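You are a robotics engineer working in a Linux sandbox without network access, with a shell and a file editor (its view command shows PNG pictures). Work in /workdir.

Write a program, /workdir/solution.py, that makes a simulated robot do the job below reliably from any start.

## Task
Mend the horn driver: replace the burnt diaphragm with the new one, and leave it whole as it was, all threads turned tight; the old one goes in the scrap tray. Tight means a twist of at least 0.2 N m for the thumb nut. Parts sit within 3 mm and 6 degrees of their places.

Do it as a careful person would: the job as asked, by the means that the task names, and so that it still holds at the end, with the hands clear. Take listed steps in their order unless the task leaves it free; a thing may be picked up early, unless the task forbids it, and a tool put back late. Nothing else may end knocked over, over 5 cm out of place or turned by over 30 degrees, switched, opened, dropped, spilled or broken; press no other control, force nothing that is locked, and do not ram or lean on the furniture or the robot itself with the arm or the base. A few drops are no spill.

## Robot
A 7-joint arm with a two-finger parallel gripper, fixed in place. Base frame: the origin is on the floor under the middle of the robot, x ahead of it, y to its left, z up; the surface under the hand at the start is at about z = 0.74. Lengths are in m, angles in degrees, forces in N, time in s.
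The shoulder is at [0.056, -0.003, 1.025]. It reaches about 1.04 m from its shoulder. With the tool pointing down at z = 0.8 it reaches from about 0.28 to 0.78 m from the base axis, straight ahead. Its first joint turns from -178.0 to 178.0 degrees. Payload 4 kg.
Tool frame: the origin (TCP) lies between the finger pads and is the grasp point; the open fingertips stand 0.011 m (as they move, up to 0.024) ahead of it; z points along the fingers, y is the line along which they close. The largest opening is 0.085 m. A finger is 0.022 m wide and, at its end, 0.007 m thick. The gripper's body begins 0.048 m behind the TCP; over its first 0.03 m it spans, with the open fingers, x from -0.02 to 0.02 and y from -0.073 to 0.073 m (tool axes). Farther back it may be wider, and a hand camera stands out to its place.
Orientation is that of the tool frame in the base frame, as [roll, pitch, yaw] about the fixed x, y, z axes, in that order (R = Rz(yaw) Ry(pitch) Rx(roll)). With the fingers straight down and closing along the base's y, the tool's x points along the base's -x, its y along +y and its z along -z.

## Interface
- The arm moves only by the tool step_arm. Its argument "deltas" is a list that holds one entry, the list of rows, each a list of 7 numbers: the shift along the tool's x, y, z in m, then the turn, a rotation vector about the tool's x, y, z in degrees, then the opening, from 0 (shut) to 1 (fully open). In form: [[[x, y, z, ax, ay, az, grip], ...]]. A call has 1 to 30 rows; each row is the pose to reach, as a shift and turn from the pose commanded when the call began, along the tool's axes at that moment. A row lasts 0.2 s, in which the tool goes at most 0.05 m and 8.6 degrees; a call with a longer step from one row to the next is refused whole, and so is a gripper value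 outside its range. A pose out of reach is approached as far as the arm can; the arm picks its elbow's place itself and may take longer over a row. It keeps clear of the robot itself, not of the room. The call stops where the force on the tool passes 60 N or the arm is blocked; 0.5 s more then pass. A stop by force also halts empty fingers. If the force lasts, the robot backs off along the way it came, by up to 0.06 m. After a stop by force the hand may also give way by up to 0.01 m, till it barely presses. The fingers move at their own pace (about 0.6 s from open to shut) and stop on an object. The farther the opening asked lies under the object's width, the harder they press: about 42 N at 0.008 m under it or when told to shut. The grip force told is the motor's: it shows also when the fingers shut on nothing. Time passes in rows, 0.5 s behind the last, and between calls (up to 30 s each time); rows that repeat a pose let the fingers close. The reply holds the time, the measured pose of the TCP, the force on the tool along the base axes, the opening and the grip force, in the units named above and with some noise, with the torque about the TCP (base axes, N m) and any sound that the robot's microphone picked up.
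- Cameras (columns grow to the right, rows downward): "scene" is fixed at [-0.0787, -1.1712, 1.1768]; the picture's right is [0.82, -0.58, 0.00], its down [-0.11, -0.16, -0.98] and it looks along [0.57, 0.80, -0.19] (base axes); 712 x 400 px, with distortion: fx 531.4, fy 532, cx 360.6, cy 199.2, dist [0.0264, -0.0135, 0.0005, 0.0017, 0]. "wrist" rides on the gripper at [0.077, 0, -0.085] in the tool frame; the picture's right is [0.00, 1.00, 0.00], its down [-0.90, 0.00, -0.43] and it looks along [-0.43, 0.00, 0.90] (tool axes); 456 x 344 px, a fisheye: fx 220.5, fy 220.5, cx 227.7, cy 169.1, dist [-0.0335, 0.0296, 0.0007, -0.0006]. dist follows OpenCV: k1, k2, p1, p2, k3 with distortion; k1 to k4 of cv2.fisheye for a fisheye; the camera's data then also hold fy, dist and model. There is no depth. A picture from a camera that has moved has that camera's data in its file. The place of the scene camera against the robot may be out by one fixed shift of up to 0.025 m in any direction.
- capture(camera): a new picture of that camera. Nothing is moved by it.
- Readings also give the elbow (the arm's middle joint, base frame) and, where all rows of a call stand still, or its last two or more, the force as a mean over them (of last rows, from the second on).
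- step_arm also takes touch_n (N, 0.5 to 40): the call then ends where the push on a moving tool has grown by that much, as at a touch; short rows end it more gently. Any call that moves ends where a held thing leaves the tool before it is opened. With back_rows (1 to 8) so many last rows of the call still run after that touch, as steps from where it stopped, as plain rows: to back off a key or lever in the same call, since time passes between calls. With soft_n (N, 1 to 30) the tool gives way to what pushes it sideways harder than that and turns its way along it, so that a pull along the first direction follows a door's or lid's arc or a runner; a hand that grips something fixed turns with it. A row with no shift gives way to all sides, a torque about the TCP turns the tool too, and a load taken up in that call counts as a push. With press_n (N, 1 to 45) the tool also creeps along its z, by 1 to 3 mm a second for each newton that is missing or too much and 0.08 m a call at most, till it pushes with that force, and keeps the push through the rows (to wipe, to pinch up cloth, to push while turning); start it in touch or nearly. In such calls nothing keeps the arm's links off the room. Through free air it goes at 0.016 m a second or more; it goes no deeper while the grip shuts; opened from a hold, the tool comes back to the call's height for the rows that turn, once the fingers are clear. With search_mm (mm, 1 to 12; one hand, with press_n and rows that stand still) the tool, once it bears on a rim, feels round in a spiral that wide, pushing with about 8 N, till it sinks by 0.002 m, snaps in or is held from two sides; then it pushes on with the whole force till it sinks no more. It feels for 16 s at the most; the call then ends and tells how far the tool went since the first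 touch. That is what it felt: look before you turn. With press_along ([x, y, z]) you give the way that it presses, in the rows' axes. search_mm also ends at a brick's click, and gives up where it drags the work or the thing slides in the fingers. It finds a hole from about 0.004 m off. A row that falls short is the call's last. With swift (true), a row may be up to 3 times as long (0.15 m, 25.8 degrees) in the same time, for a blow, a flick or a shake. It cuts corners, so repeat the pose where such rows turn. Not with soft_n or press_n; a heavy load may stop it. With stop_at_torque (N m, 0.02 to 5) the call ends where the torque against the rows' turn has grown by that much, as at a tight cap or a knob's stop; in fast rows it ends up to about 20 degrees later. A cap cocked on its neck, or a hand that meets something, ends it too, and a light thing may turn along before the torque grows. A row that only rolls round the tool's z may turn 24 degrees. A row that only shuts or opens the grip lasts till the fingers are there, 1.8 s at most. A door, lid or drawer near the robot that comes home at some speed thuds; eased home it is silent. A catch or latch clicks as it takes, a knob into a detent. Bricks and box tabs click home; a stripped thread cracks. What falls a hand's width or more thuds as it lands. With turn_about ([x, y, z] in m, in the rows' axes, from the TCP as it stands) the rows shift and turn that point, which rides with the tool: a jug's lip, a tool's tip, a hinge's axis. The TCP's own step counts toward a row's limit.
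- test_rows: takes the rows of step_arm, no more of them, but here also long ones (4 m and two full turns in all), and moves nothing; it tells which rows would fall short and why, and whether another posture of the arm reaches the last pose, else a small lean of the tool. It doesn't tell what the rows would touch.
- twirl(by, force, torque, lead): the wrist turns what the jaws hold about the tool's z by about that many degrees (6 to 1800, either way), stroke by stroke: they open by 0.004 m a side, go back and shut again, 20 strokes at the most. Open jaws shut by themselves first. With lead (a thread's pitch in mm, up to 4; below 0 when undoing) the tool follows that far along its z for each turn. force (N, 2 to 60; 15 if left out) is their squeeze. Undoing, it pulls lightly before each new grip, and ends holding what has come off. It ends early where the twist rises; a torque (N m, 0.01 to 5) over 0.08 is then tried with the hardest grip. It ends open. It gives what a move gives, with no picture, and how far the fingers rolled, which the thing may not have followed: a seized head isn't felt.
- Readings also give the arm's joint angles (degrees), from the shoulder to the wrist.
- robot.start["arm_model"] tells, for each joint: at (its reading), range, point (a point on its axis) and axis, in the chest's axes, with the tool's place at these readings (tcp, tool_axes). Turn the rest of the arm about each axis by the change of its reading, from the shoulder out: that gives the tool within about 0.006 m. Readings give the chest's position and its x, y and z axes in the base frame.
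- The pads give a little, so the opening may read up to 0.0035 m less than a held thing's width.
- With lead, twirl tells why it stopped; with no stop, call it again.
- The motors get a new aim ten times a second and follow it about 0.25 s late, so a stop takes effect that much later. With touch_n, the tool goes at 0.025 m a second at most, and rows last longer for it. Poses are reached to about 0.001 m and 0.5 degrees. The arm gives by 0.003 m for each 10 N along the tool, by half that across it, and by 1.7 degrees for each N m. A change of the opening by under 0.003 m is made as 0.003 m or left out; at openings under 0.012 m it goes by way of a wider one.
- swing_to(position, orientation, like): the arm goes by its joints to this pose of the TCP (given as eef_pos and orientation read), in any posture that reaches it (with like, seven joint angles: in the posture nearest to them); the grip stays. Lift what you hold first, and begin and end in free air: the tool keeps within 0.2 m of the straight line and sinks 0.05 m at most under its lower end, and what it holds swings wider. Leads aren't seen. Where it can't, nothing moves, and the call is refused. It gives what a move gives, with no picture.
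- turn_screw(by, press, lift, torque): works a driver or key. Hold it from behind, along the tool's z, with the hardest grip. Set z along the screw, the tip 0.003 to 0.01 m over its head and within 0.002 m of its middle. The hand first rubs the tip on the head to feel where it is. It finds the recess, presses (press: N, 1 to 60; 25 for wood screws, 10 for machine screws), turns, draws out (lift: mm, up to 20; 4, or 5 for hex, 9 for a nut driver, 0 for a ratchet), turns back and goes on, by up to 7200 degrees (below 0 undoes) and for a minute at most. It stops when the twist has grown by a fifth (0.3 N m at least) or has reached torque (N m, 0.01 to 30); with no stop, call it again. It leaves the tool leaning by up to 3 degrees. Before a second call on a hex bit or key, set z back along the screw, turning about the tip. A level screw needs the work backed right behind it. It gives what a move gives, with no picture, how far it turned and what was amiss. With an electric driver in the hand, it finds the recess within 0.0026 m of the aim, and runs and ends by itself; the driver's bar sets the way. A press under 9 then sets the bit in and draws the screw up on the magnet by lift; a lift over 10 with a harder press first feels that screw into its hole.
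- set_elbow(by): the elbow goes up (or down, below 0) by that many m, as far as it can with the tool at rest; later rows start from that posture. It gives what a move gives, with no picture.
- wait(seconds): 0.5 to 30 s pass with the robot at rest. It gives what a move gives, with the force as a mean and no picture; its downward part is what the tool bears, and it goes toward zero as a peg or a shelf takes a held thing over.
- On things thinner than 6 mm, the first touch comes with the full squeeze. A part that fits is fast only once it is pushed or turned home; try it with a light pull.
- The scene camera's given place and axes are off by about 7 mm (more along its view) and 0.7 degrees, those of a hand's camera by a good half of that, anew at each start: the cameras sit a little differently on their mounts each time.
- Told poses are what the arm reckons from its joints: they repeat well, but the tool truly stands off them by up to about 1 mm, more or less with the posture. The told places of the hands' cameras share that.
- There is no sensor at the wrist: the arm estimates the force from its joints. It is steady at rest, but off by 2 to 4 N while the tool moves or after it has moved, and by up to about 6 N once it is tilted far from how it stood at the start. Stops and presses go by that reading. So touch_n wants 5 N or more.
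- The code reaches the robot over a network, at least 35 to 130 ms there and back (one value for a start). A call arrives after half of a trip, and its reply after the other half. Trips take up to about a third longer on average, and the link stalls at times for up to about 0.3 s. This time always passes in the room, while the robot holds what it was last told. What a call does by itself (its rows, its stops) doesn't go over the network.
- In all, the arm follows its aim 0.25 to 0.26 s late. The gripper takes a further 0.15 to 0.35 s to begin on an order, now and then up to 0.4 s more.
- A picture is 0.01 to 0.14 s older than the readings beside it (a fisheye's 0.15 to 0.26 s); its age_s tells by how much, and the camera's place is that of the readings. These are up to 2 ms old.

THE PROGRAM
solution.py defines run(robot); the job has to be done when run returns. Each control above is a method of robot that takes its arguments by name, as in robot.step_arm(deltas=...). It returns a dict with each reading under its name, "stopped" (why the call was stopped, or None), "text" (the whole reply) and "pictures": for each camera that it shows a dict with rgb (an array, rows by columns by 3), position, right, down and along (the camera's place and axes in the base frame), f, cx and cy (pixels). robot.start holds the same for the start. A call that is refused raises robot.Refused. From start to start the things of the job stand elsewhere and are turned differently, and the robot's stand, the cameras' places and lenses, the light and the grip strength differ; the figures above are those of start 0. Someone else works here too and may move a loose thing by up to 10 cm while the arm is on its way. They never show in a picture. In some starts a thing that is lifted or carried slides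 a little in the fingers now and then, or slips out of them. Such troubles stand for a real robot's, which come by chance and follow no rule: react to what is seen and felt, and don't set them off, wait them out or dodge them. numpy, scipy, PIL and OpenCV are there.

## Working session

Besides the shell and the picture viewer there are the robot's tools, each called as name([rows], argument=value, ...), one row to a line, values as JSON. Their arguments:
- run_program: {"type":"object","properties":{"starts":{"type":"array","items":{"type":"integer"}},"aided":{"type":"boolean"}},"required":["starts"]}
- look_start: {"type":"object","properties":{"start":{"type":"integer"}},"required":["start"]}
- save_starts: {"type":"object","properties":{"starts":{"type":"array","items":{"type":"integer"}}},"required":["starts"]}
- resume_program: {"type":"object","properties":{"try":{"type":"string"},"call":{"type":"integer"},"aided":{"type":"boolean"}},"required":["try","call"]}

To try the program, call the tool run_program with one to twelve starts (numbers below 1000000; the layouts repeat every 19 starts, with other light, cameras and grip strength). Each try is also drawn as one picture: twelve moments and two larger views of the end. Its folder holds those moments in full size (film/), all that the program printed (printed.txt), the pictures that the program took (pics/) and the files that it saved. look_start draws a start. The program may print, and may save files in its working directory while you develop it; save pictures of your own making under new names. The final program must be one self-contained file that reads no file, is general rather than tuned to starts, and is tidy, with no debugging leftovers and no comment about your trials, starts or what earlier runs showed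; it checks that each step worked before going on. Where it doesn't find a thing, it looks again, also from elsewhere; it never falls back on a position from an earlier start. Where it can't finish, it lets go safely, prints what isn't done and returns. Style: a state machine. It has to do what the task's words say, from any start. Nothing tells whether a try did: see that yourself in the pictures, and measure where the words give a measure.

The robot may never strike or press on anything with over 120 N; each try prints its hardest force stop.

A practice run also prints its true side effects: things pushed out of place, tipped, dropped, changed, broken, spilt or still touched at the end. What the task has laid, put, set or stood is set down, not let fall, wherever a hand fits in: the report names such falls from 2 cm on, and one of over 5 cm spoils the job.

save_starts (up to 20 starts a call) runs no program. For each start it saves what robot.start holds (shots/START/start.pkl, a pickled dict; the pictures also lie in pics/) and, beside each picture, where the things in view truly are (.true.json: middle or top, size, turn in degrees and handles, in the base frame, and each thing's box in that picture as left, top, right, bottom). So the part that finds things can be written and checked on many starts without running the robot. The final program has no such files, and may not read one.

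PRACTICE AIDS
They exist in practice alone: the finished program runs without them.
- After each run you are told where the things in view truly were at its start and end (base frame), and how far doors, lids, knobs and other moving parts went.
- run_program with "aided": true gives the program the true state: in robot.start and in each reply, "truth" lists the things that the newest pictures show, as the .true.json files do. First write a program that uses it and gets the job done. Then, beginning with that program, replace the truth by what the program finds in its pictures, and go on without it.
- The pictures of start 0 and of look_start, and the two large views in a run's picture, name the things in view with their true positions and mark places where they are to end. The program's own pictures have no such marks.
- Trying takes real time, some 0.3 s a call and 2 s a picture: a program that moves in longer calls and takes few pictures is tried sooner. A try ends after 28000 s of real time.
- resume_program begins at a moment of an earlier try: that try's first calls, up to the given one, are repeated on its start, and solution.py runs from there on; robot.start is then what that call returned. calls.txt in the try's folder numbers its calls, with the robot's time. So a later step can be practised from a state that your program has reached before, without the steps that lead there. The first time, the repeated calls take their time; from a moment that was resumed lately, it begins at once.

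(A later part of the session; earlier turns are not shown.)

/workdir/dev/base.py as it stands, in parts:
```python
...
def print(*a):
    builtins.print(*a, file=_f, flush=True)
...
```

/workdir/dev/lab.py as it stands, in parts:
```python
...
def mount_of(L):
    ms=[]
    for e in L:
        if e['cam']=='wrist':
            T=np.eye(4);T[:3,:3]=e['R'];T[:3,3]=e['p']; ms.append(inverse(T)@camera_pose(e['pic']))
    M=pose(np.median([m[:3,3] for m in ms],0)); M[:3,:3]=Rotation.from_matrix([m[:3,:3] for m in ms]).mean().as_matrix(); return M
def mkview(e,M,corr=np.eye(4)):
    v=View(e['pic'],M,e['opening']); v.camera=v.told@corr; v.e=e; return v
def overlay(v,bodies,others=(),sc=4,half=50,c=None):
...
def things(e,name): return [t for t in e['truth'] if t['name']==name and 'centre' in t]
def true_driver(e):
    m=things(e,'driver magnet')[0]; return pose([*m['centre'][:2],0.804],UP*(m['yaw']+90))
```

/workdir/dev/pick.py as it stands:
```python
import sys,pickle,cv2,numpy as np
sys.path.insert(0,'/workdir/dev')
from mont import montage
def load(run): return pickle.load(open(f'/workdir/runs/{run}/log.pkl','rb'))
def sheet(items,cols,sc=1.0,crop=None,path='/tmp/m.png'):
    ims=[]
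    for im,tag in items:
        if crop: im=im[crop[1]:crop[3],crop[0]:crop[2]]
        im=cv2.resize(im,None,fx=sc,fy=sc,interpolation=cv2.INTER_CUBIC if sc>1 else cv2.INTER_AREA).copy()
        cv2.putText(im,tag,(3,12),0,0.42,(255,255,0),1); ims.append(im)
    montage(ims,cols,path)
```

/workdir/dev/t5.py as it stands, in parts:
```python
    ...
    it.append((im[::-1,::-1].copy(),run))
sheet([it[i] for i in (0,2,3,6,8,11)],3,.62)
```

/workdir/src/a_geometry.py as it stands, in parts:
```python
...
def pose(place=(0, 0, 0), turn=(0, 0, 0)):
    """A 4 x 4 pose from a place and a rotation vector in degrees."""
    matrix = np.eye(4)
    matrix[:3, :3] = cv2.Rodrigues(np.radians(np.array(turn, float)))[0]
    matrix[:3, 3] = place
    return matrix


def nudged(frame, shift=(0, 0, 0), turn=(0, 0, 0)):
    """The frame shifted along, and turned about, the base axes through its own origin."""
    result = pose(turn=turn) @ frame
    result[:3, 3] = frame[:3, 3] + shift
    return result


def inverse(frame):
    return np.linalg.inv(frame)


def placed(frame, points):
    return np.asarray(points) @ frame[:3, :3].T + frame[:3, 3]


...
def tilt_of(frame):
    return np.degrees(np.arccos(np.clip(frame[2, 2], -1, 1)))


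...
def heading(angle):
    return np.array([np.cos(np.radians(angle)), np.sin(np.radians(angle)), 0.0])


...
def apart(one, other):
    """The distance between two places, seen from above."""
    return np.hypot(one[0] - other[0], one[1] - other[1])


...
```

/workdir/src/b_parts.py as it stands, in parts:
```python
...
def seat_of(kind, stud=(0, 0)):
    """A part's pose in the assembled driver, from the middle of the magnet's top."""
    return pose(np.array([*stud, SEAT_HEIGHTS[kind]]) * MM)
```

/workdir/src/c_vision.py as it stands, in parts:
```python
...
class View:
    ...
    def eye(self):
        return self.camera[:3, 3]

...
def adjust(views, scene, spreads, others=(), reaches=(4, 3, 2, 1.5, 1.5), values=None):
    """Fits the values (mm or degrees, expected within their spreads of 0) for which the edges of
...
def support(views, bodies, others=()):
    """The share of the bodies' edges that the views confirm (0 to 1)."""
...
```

View /tmp/m.png

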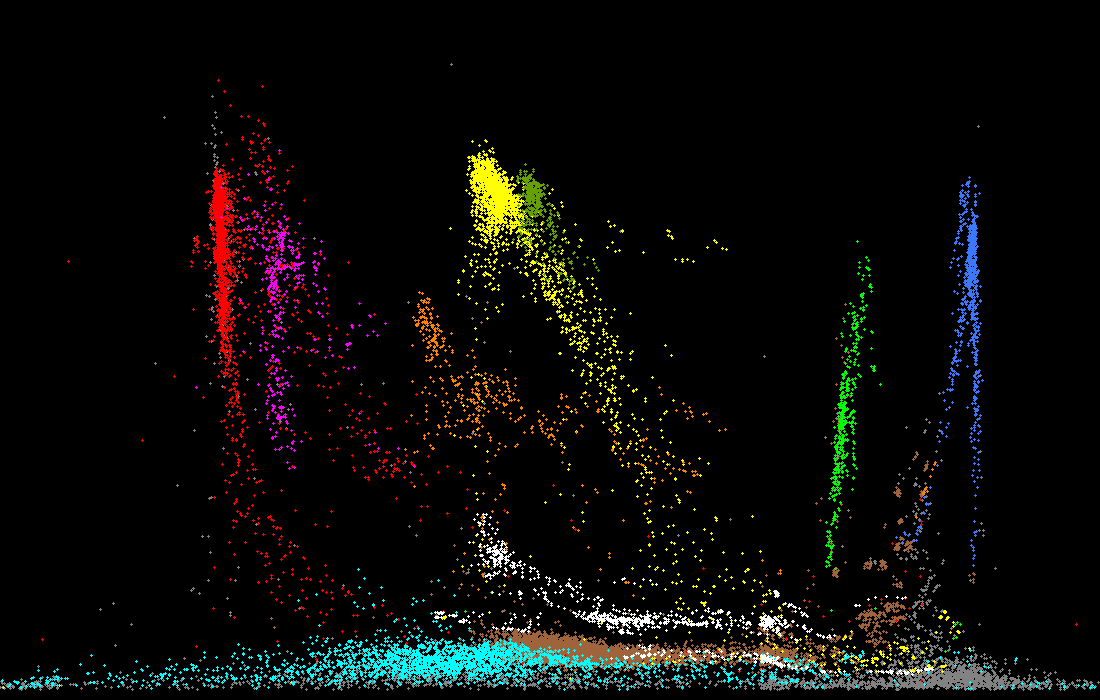

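```bash
cd /workdir/dev && sed -i "s/^runs=.*/runs=[f'013_start{s}' for s in (19,21,23,24,27,33)]/; s/sheet(\[it\[i\] for i in (0,2,3,6,8,11)\],3,.62)/sheet(it,3,.62)/" t5.py && python3 t5.py >/dev/null; cd ..; grep -B3 -A3 "472.1" runs/013_start36/out.txt | cut -c1-150; python3 - <<'E'
import re
for s in (20,23,24,25,27,29,35,36):
    L=open(f'/workdir/runs/013_start{s}/out.txt').read().split('\n'); o=[]
    y0=float(L[[i for i,l in enumerate(L) if l.startswith('c ')][0]].split(']')[1].split()[0])-90
    for i,l in enumerate(L):
        if l.startswith('   tight'):
            y=float(re.search(r"'yaw': (\S+),",l)[1]); h=[x for x in L[:i] if x.startswith('   hand')][-1]; d=[x for x in L[:i] if x.startswith('do ')][-1]; tw=[x for x in L[:i] if x.startswith('twirl')][-1]
            o.append((round((float(h.split('yaw')[1].split()[0])-y0+180)%360-180),round((y-y0+180)%360-180),d.split('Tz')[1].split('j')[0].replace('open','')))
    print(s,o)
E
```

```text
   hand clamp ring [ 0.2  0.3 13.1] tilt 0 yaw -92.0 open 0.0572 38.2
   left {'name': 'clamp ring', 'centre': [0.59, 0.052, 0.829], 'size': [0.058, 0.057, 0.017], 'yaw': -92.0, 'tilt': 0, 'foot_top_z': [0.821, 0.838]}
   hand felt damper [ 0.2  0.6 19.6] tilt 0 yaw -173.0 open 0.0625 0.1
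    >> 472.1 {'stopped in row 1': 'the held thing left the tool; the commanded pose is now the measured one'} stopped in row 1: the held thing left th
shut felt damper call 205 real 1623 t 472.1 [0.7454, -0.0194, 0.7784] [-180.0, 0.1, -24.7] F [-0.5, -0.7, 0.6] Tz -0.01 open 0.0383 2.2 j [-8.3, 69.3,
   hand felt damper [-0.5 -0.2 20.4] tilt 0 yaw -171.0 open 0.0383 2.2
   hand felt damper [-0.2 -0.2 20.8] tilt 0 yaw -89.0 open 0.036 3.4
    >> 480.4 {'stopped in row 13': "the force on the tool changed by as much as was asked; the commanded pose now lies on the row's line, as far along
20 [(45, 43, ' -0.04  0.0249 35.6 '), (52, 51, ' -0.08  0.0252 36.6 '), (40, 39, ' -0.14  0.0252 35.9 ')]
23 [(62, 60, ' -0.15  0.0252 40.8 '), (44, 43, ' 0.22  0.0249 32.8 '), (71, 68, ' -0.05  0.0252 34.0 ')]
24 [(49, 48, ' 0.22  0.0249 38.7 '), (48, 48, ' -0.01  0.0249 40.1 '), (47, 46, ' 0.39  0.0249 39.5 ')]
25 [(46, 44, ' 0.21  0.0256 50.5 '), (58, 58, ' 0.1  0.0256 50.2 '), (48, 47, ' 0.15  0.0252 51.1 ')]
27 [(56, 54, ' -0.1  0.0252 42.1 '), (56, 56, ' 0.13  0.0256 36.3 '), (46, 46, ' 0.11  0.0256 36.5 ')]
29 [(66, 65, ' 0.02  0.0248 38.7 '), (75, 74, ' 0.19  0.0248 37.1 '), (69, 67, ' -0.02  0.0252 39.1 ')]
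35 [(55, 52, ' 0.09  0.0252 41.3 '), (61, 59, ' -0.01  0.0248 40.1 '), (50, 48, ' 0.02  0.0252 40.8 ')]
36 [(47, 45, ' 0.45  0.0248 36.8 '), (45, 45, ' 0.2  0.0252 32.3 '), (60, 58, ' 0.24  0.0256 34.3 ')]
```

View /tmp/m.png

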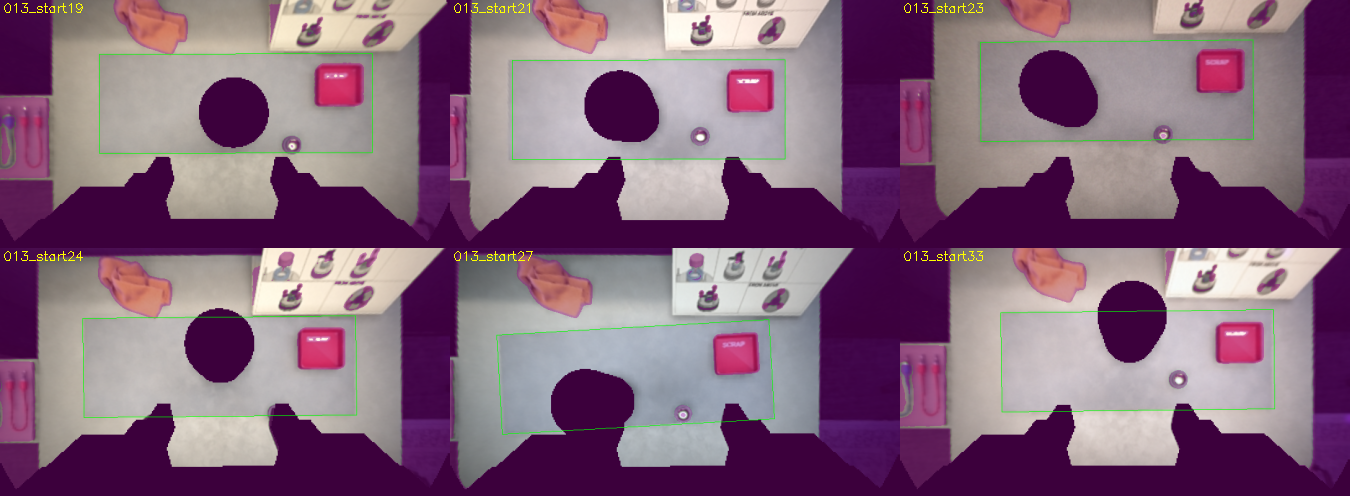

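```bash
cd /workdir && cat >> src/c_vision.py <<'E'


def refine(views, shape, start, spreads, others=(), axes=np.eye(4), reaches=(5, 4, 3, 2, 1.5, 1.5)):
    """The support and the pose of one body, fitted from a start pose. The spreads are those of
    its shift along, and its turn about, the given axes."""
    def scene(values):
        return [(shape, nudged(start, axes[:3, :3] @ values[:3] * MM, axes[:3, :3] @ values[3:]))], None

    bodies, _ = scene(adjust(views, scene, spreads, others, reaches))
    return support(views, bodies, others), bodies[0][1]
E
cat > dev/t6.py <<'E'
from lab import *
import collections
for s in (0,4,8,14):
    st=pickle.load(open(f'/workdir/shots/{s}/start.pkl','rb')); am=st['arm_model']; js=am['joints'] if 'joints' in am else am
    print(s,st['chest position'],[j['point'] for j in js][:3] if isinstance(js,list) else js.keys())
cal=pickle.load(open('/tmp/cal.pkl','rb')); KN={k.name:k for k in SEAT_HEIGHTS}; R=collections.defaultdict(list)
def tpose(t,k):
    T=pose(t['centre'],UP*(t['yaw']+90)); return T@pose([-.0153*(k is COVER),0,-k.height/2*MM])
for s in (20,23,24,25,27,29,35,36):
    L=load(f'013_start{s}'); M=mount_of(L); x=cal[s]; C=pose(x[3:6]*MM,x[6:9]); hold=None
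    for i,e in enumerate(L):
        w=e['tag'].split(' ',1); k=KN.get(w[-1])
        if not k or w[0] not in('over','at','carried','left'): continue
        ts=[t for t in things(e,k.name) if apart(t['centre'],e['p'])<.03]
        if not ts: continue
        t=ts[0]; T0=tpose(t,k); v=mkview(e,M,C); D=true_driver(L[1]); on=apart(t['centre'],D[:3,3])<.08
        if w[0]!='carried':
            if t['tilt']>3: hold=None; continue
            T0[2,3]=.804+SEAT_HEIGHTS[k]*MM if on else .748 if t['foot_top_z'][0]<.75 else .752
            oth=[(RING.shape,D@seat_of(RING))] if on and k is FELT else [(DIAPHRAGM,D)] if on and k is GASKET else []
            sc,T=refine([v],k.shape,nudged(T0,[*np.random.randn(2)*.0012,0]),(4,4,.1,.2,.2,3 if k is COVER else .01),oth)
            bad=refine([v],k.shape,nudged(T0,.014*heading(np.random.rand()*360)),(4,4,.1,.2,.2,3 if k is COVER else .01),oth)
            R[k.name,w[0],on].append([*(v.tool[:3,:3].T@(T[:3,3]-T0[:3,3]))*1e3,sc,bad[0] if apart(bad[1][:3,3],T[:3,3])>.003 else 0])
            if w[0]=='at': hold=inverse(v.tool)@T; hold[1,3]=0
        elif hold is not None:
            sc,T=refine([v],k.shape,v.tool@hold,(1.5,.3,.7,.7,2,2 if k is COVER else .01),(),v.tool)
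            c=placed(T,[0,0,k.height/2*MM])-placed(T0,[0,0,k.height/2*MM]); R[k.name,'carried',on].append([*(v.tool[:3,:3].T@c)*1e3,sc,tilt_of(T)-t['tilt']]); hold=None
for k in sorted(R):
    a=np.array(R[k]); print(f'{k[0]:16s}{k[1]:8s}{int(k[2])} n{len(a):3d} mean',a[:,:3].mean(0).round(1),'sd',a[:,:3].std(0).round(1),'sup %.2f %.2f'%(a[:,3].min(),a[:,3].mean()),'x %.2f %.2f'%(a[:,4].mean(),abs(a[:,4]).max()))
E
cd dev && python3 t6.py
```

```text
0 [-0.0, 0.0001, 1.0249] dict_keys(['at', 'range', 'point', 'axis', 'slides', 'tcp', 'tool_axes'])
4 [0.0001, -0.0, 1.0247] dict_keys(['at', 'range', 'point', 'axis', 'slides', 'tcp', 'tool_axes'])
8 [-0.0001, -0.0, 1.0247] dict_keys(['at', 'range', 'point', 'axis', 'slides', 'tcp', 'tool_axes'])
14 [-0.0001, -0.0, 1.0248] dict_keys(['at', 'range', 'point', 'axis', 'slides', 'tcp', 'tool_axes'])
back cover      at      0 n  8 mean [-0.8 -0.2 -0.1] sd [0.4 0.6 0. ] sup 0.49 0.57 x 0.15 0.20
back cover      at      1 n  8 mean [-0.5  0.1 -0.1] sd [0.5 0.4 0.1] sup 0.55 0.58 x 0.18 0.22
back cover      carried 0 n  8 mean [-0.1  0.  -0.6] sd [0.3 0.4 0.3] sup 0.59 0.61 x 0.35 0.79
back cover      carried 1 n  8 mean [-0.4 -0.1 -0.8] sd [0.4 0.5 0.3] sup 0.57 0.61 x 0.45 0.55
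back cover      left    0 n  8 mean [-0.2 -0.5  0. ] sd [0.6 0.2 0. ] sup 0.68 0.71 x 0.14 0.19
back cover      left    1 n  8 mean [ 0.  -0.2  0. ] sd [0.6 0.5 0. ] sup 0.56 0.61 x 0.15 0.17
back cover      over    0 n  8 mean [-0.3 -0.5 -0. ] sd [0.5 0.7 0. ] sup 0.60 0.65 x 0.15 0.18
back cover      over    1 n  8 mean [0.1 0.2 0. ] sd [0.4 0.4 0. ] sup 0.57 0.62 x 0.16 0.20
burnt diaphragm at      1 n  8 mean [-0.4  0.  -0. ] sd [0.4 0.6 0. ] sup 0.29 0.51 x 0.20 0.25
burnt diaphragm carried 0 n  8 mean [ 0.3 -0.  -1.5] sd [0.6 0.6 0.5] sup 0.65 0.68 x 0.30 1.28
burnt diaphragm left    0 n  8 mean [ 0.   0.1 -0. ] sd [0.8 0.5 0. ] sup 0.64 0.70 x 0.22 0.29
burnt diaphragm over    1 n  8 mean [-0.1 -0.3  0. ] sd [0.6 0.4 0. ] sup 0.71 0.73 x 0.17 0.22
clamp ring      at      0 n  8 mean [-1.2  0.1 -0. ] sd [0.6 0.6 0. ] sup 0.54 0.65 x 0.23 0.28
clamp ring      at      1 n  8 mean [-1.3 -0.3 -0.1] sd [0.4 0.4 0. ] sup 0.59 0.63 x 0.22 0.25
clamp ring      carried 0 n  8 mean [-0.5 -0.2 -0.4] sd [0.5 0.5 0.3] sup 0.63 0.68 x 0.51 1.04
clamp ring      carried 1 n  8 mean [-0.4 -0.  -0.4] sd [0.5 0.4 0.4] sup 0.68 0.70 x 0.56 1.00
clamp ring      left    0 n  8 mean [-0.1 -0.   0. ] sd [0.5 0.5 0. ] sup 0.72 0.77 x 0.21 0.23
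clamp ring      left    1 n  8 mean [-0.1 -0.3  0. ] sd [0.6 0.7 0. ] sup 0.74 0.77 x 0.24 0.28
clamp ring      over    0 n  8 mean [-0.5 -0.4 -0. ] sd [1.  1.1 0. ] sup 0.31 0.71 x 0.26 0.30
clamp ring      over    1 n  8 mean [-0.3 -0.   0. ] sd [0.4 0.3 0. ] sup 0.74 0.77 x 0.21 0.30
cork gasket     at      0 n  9 mean [ 0.2  0.  -0. ] sd [1.5 1.  0. ] sup 0.26 0.59 x 0.17 0.22
cork gasket     at      1 n  8 mean [-0.2 -0.1 -0. ] sd [0.8 0.3 0. ] sup 0.53 0.60 x 0.19 0.20
cork gasket     carried 0 n  8 mean [-0.2 -0.3 -0. ] sd [0.4 0.5 0.6] sup 0.65 0.67 x 0.58 1.58
cork gasket     carried 1 n  8 mean [ 0.2 -0.1  0.2] sd [1.4 0.4 0.7] sup 0.31 0.64 x 0.19 1.45
cork gasket     left    0 n  8 mean [ 0.5 -0.6  0. ] sd [0.5 0.8 0. ] sup 0.74 0.78 x 0.21 0.24
cork gasket     left    1 n  8 mean [ 0.5 -0.3  0. ] sd [0.5 0.4 0. ] sup 0.63 0.67 x 0.20 0.25
cork gasket     over    0 n 10 mean [ 0.2 -0.1 -0. ] sd [0.9 0.6 0. ] sup 0.14 0.71 x 0.20 0.24
cork gasket     over    1 n  8 mean [ 0.2 -0.1  0. ] sd [0.6 0.7 0. ] sup 0.61 0.67 x 0.19 0.24
felt damper     at      0 n  8 mean [ 0.3 -0.2 -0. ] sd [0.6 0.6 0. ] sup 0.48 0.53 x 0.12 0.19
felt damper     at      1 n  8 mean [ 0.2  0.1 -0. ] sd [0.6 0.5 0. ] sup 0.63 0.66 x 0.14 0.18
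felt damper     carried 0 n  8 mean [-0.3  0.1 -0.6] sd [1.  0.6 0.4] sup 0.24 0.30 x 1.61 3.07
felt damper     carried 1 n  8 mean [-0.3 -0.1 -0.3] sd [0.5 0.4 0.4] sup 0.26 0.35 x 1.50 3.48
felt damper     left    0 n  8 mean [ 0.5 -0.1 -0. ] sd [0.3 0.3 0. ] sup 0.53 0.58 x 0.11 0.16
felt damper     left    1 n  8 mean [ 1.1 -0.1  0. ] sd [1.6 0.5 0. ] sup 0.48 0.56 x 0.15 0.34
felt damper     over    0 n  8 mean [-0.  -0.3 -0. ] sd [0.7 0.9 0. ] sup 0.49 0.58 x 0.13 0.26
felt damper     over    1 n  8 mean [ 0.5 -0.2  0. ] sd [0.4 0.4 0. ] sup 0.44 0.58 x 0.11 0.19
new diaphragm   at      0 n  5 mean [-0.1 -0.2 -0. ] sd [0.4 0.3 0. ] sup 0.37 0.52 x 0.20 0.23
new diaphragm   carried 1 n  5 mean [ 0.4 -0.3 -1.9] sd [0.4 0.4 0.4] sup 0.55 0.62 x 0.97 1.77
new diaphragm   left    1 n  8 mean [ 0.  -0.5  0. ] sd [0.7 0.5 0. ] sup 0.62 0.69 x 0.21 0.26
new diaphragm   over    0 n  6 mean [-0.3 -0.1 -0. ] sd [0.9 0.9 0. ] sup 0.22 0.52 x 0.21 0.22
thumb nut       at      0 n 24 mean [-0.7 -0.  -0. ] sd [0.9 0.8 0. ] sup 0.49 0.57 x 0.18 0.26
thumb nut       carried 1 n 24 mean [-0.4  0.  -0.3] sd [0.6 0.6 0.4] sup 0.50 0.57 x 1.02 2.15
thumb nut       left    0 n 24 mean [-0.   0.1 -0. ] sd [0.6 0.6 0. ] sup 0.60 0.70 x 0.12 0.21
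thumb nut       over    0 n 24 mean [-0.5  0.  -0. ] sd [0.9 0.8 0. ] sup 0.59 0.70 x 0.13 0.19
```

```bash
cd /workdir/dev && python3 - <<'E'
from lab import *
np.set_printoptions(precision=4)
for s in (0,8,14):
    st=pickle.load(open(f'/workdir/shots/{s}/start.pkl','rb')); am=st['arm_model']
    P=np.array(am['point']); print(P[[0,1,3,5]].ravel(),np.array(am['tcp']), np.linalg.norm(P[5]-am['tcp']).round(4),np.linalg.norm(P[3]-P[1]).round(4),np.linalg.norm(P[5]-P[3]).round(4))
print(am['range'])
cal=pickle.load(open('/tmp/cal.pkl','rb')); it=[]
for s in (25,29):
    L=load(f'013_start{s}'); M=mount_of(L); x=cal[s]; C=pose(x[3:6]*MM,x[6:9])
    for e in L:
        if e['tag']=='carried felt damper':
            v=mkview(e,M,C); t=things(e,'felt damper')[0]; T=pose(t['centre'])@pose([0,0,-.00975]); it.append((overlay(v,[(FELT.shape,T)],(),3,52),'felt'))
sheet(it,4)
E
```

```text
[ 0.06    0.     -0.1284  0.0558 -0.0034  0.      0.1104 -0.0714  0.4116  0.3065 -0.3127  0.3649] [ 0.3066 -0.313   0.0554] 0.3095 0.4207 0.3144
[ 0.06    0.     -0.1284  0.0601 -0.0054  0.      0.1652 -0.0041  0.4074  0.4224 -0.1814  0.3717] [ 0.4225 -0.1812  0.0622] 0.3095 0.4207 0.3144
[ 0.06    0.     -0.1284  0.0578 -0.0049  0.      0.1394 -0.0416  0.4112  0.3704 -0.2539  0.4316] [ 0.3711 -0.254   0.1221] 0.3095 0.4208 0.3144
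[[-175.0, 175.0], [-126.0, 126.0], [-175.0, 175.0], [2.0, 145.0], [-175.0, 175.0], [-117.0, 117.0], [-175.0, 175.0]]
```

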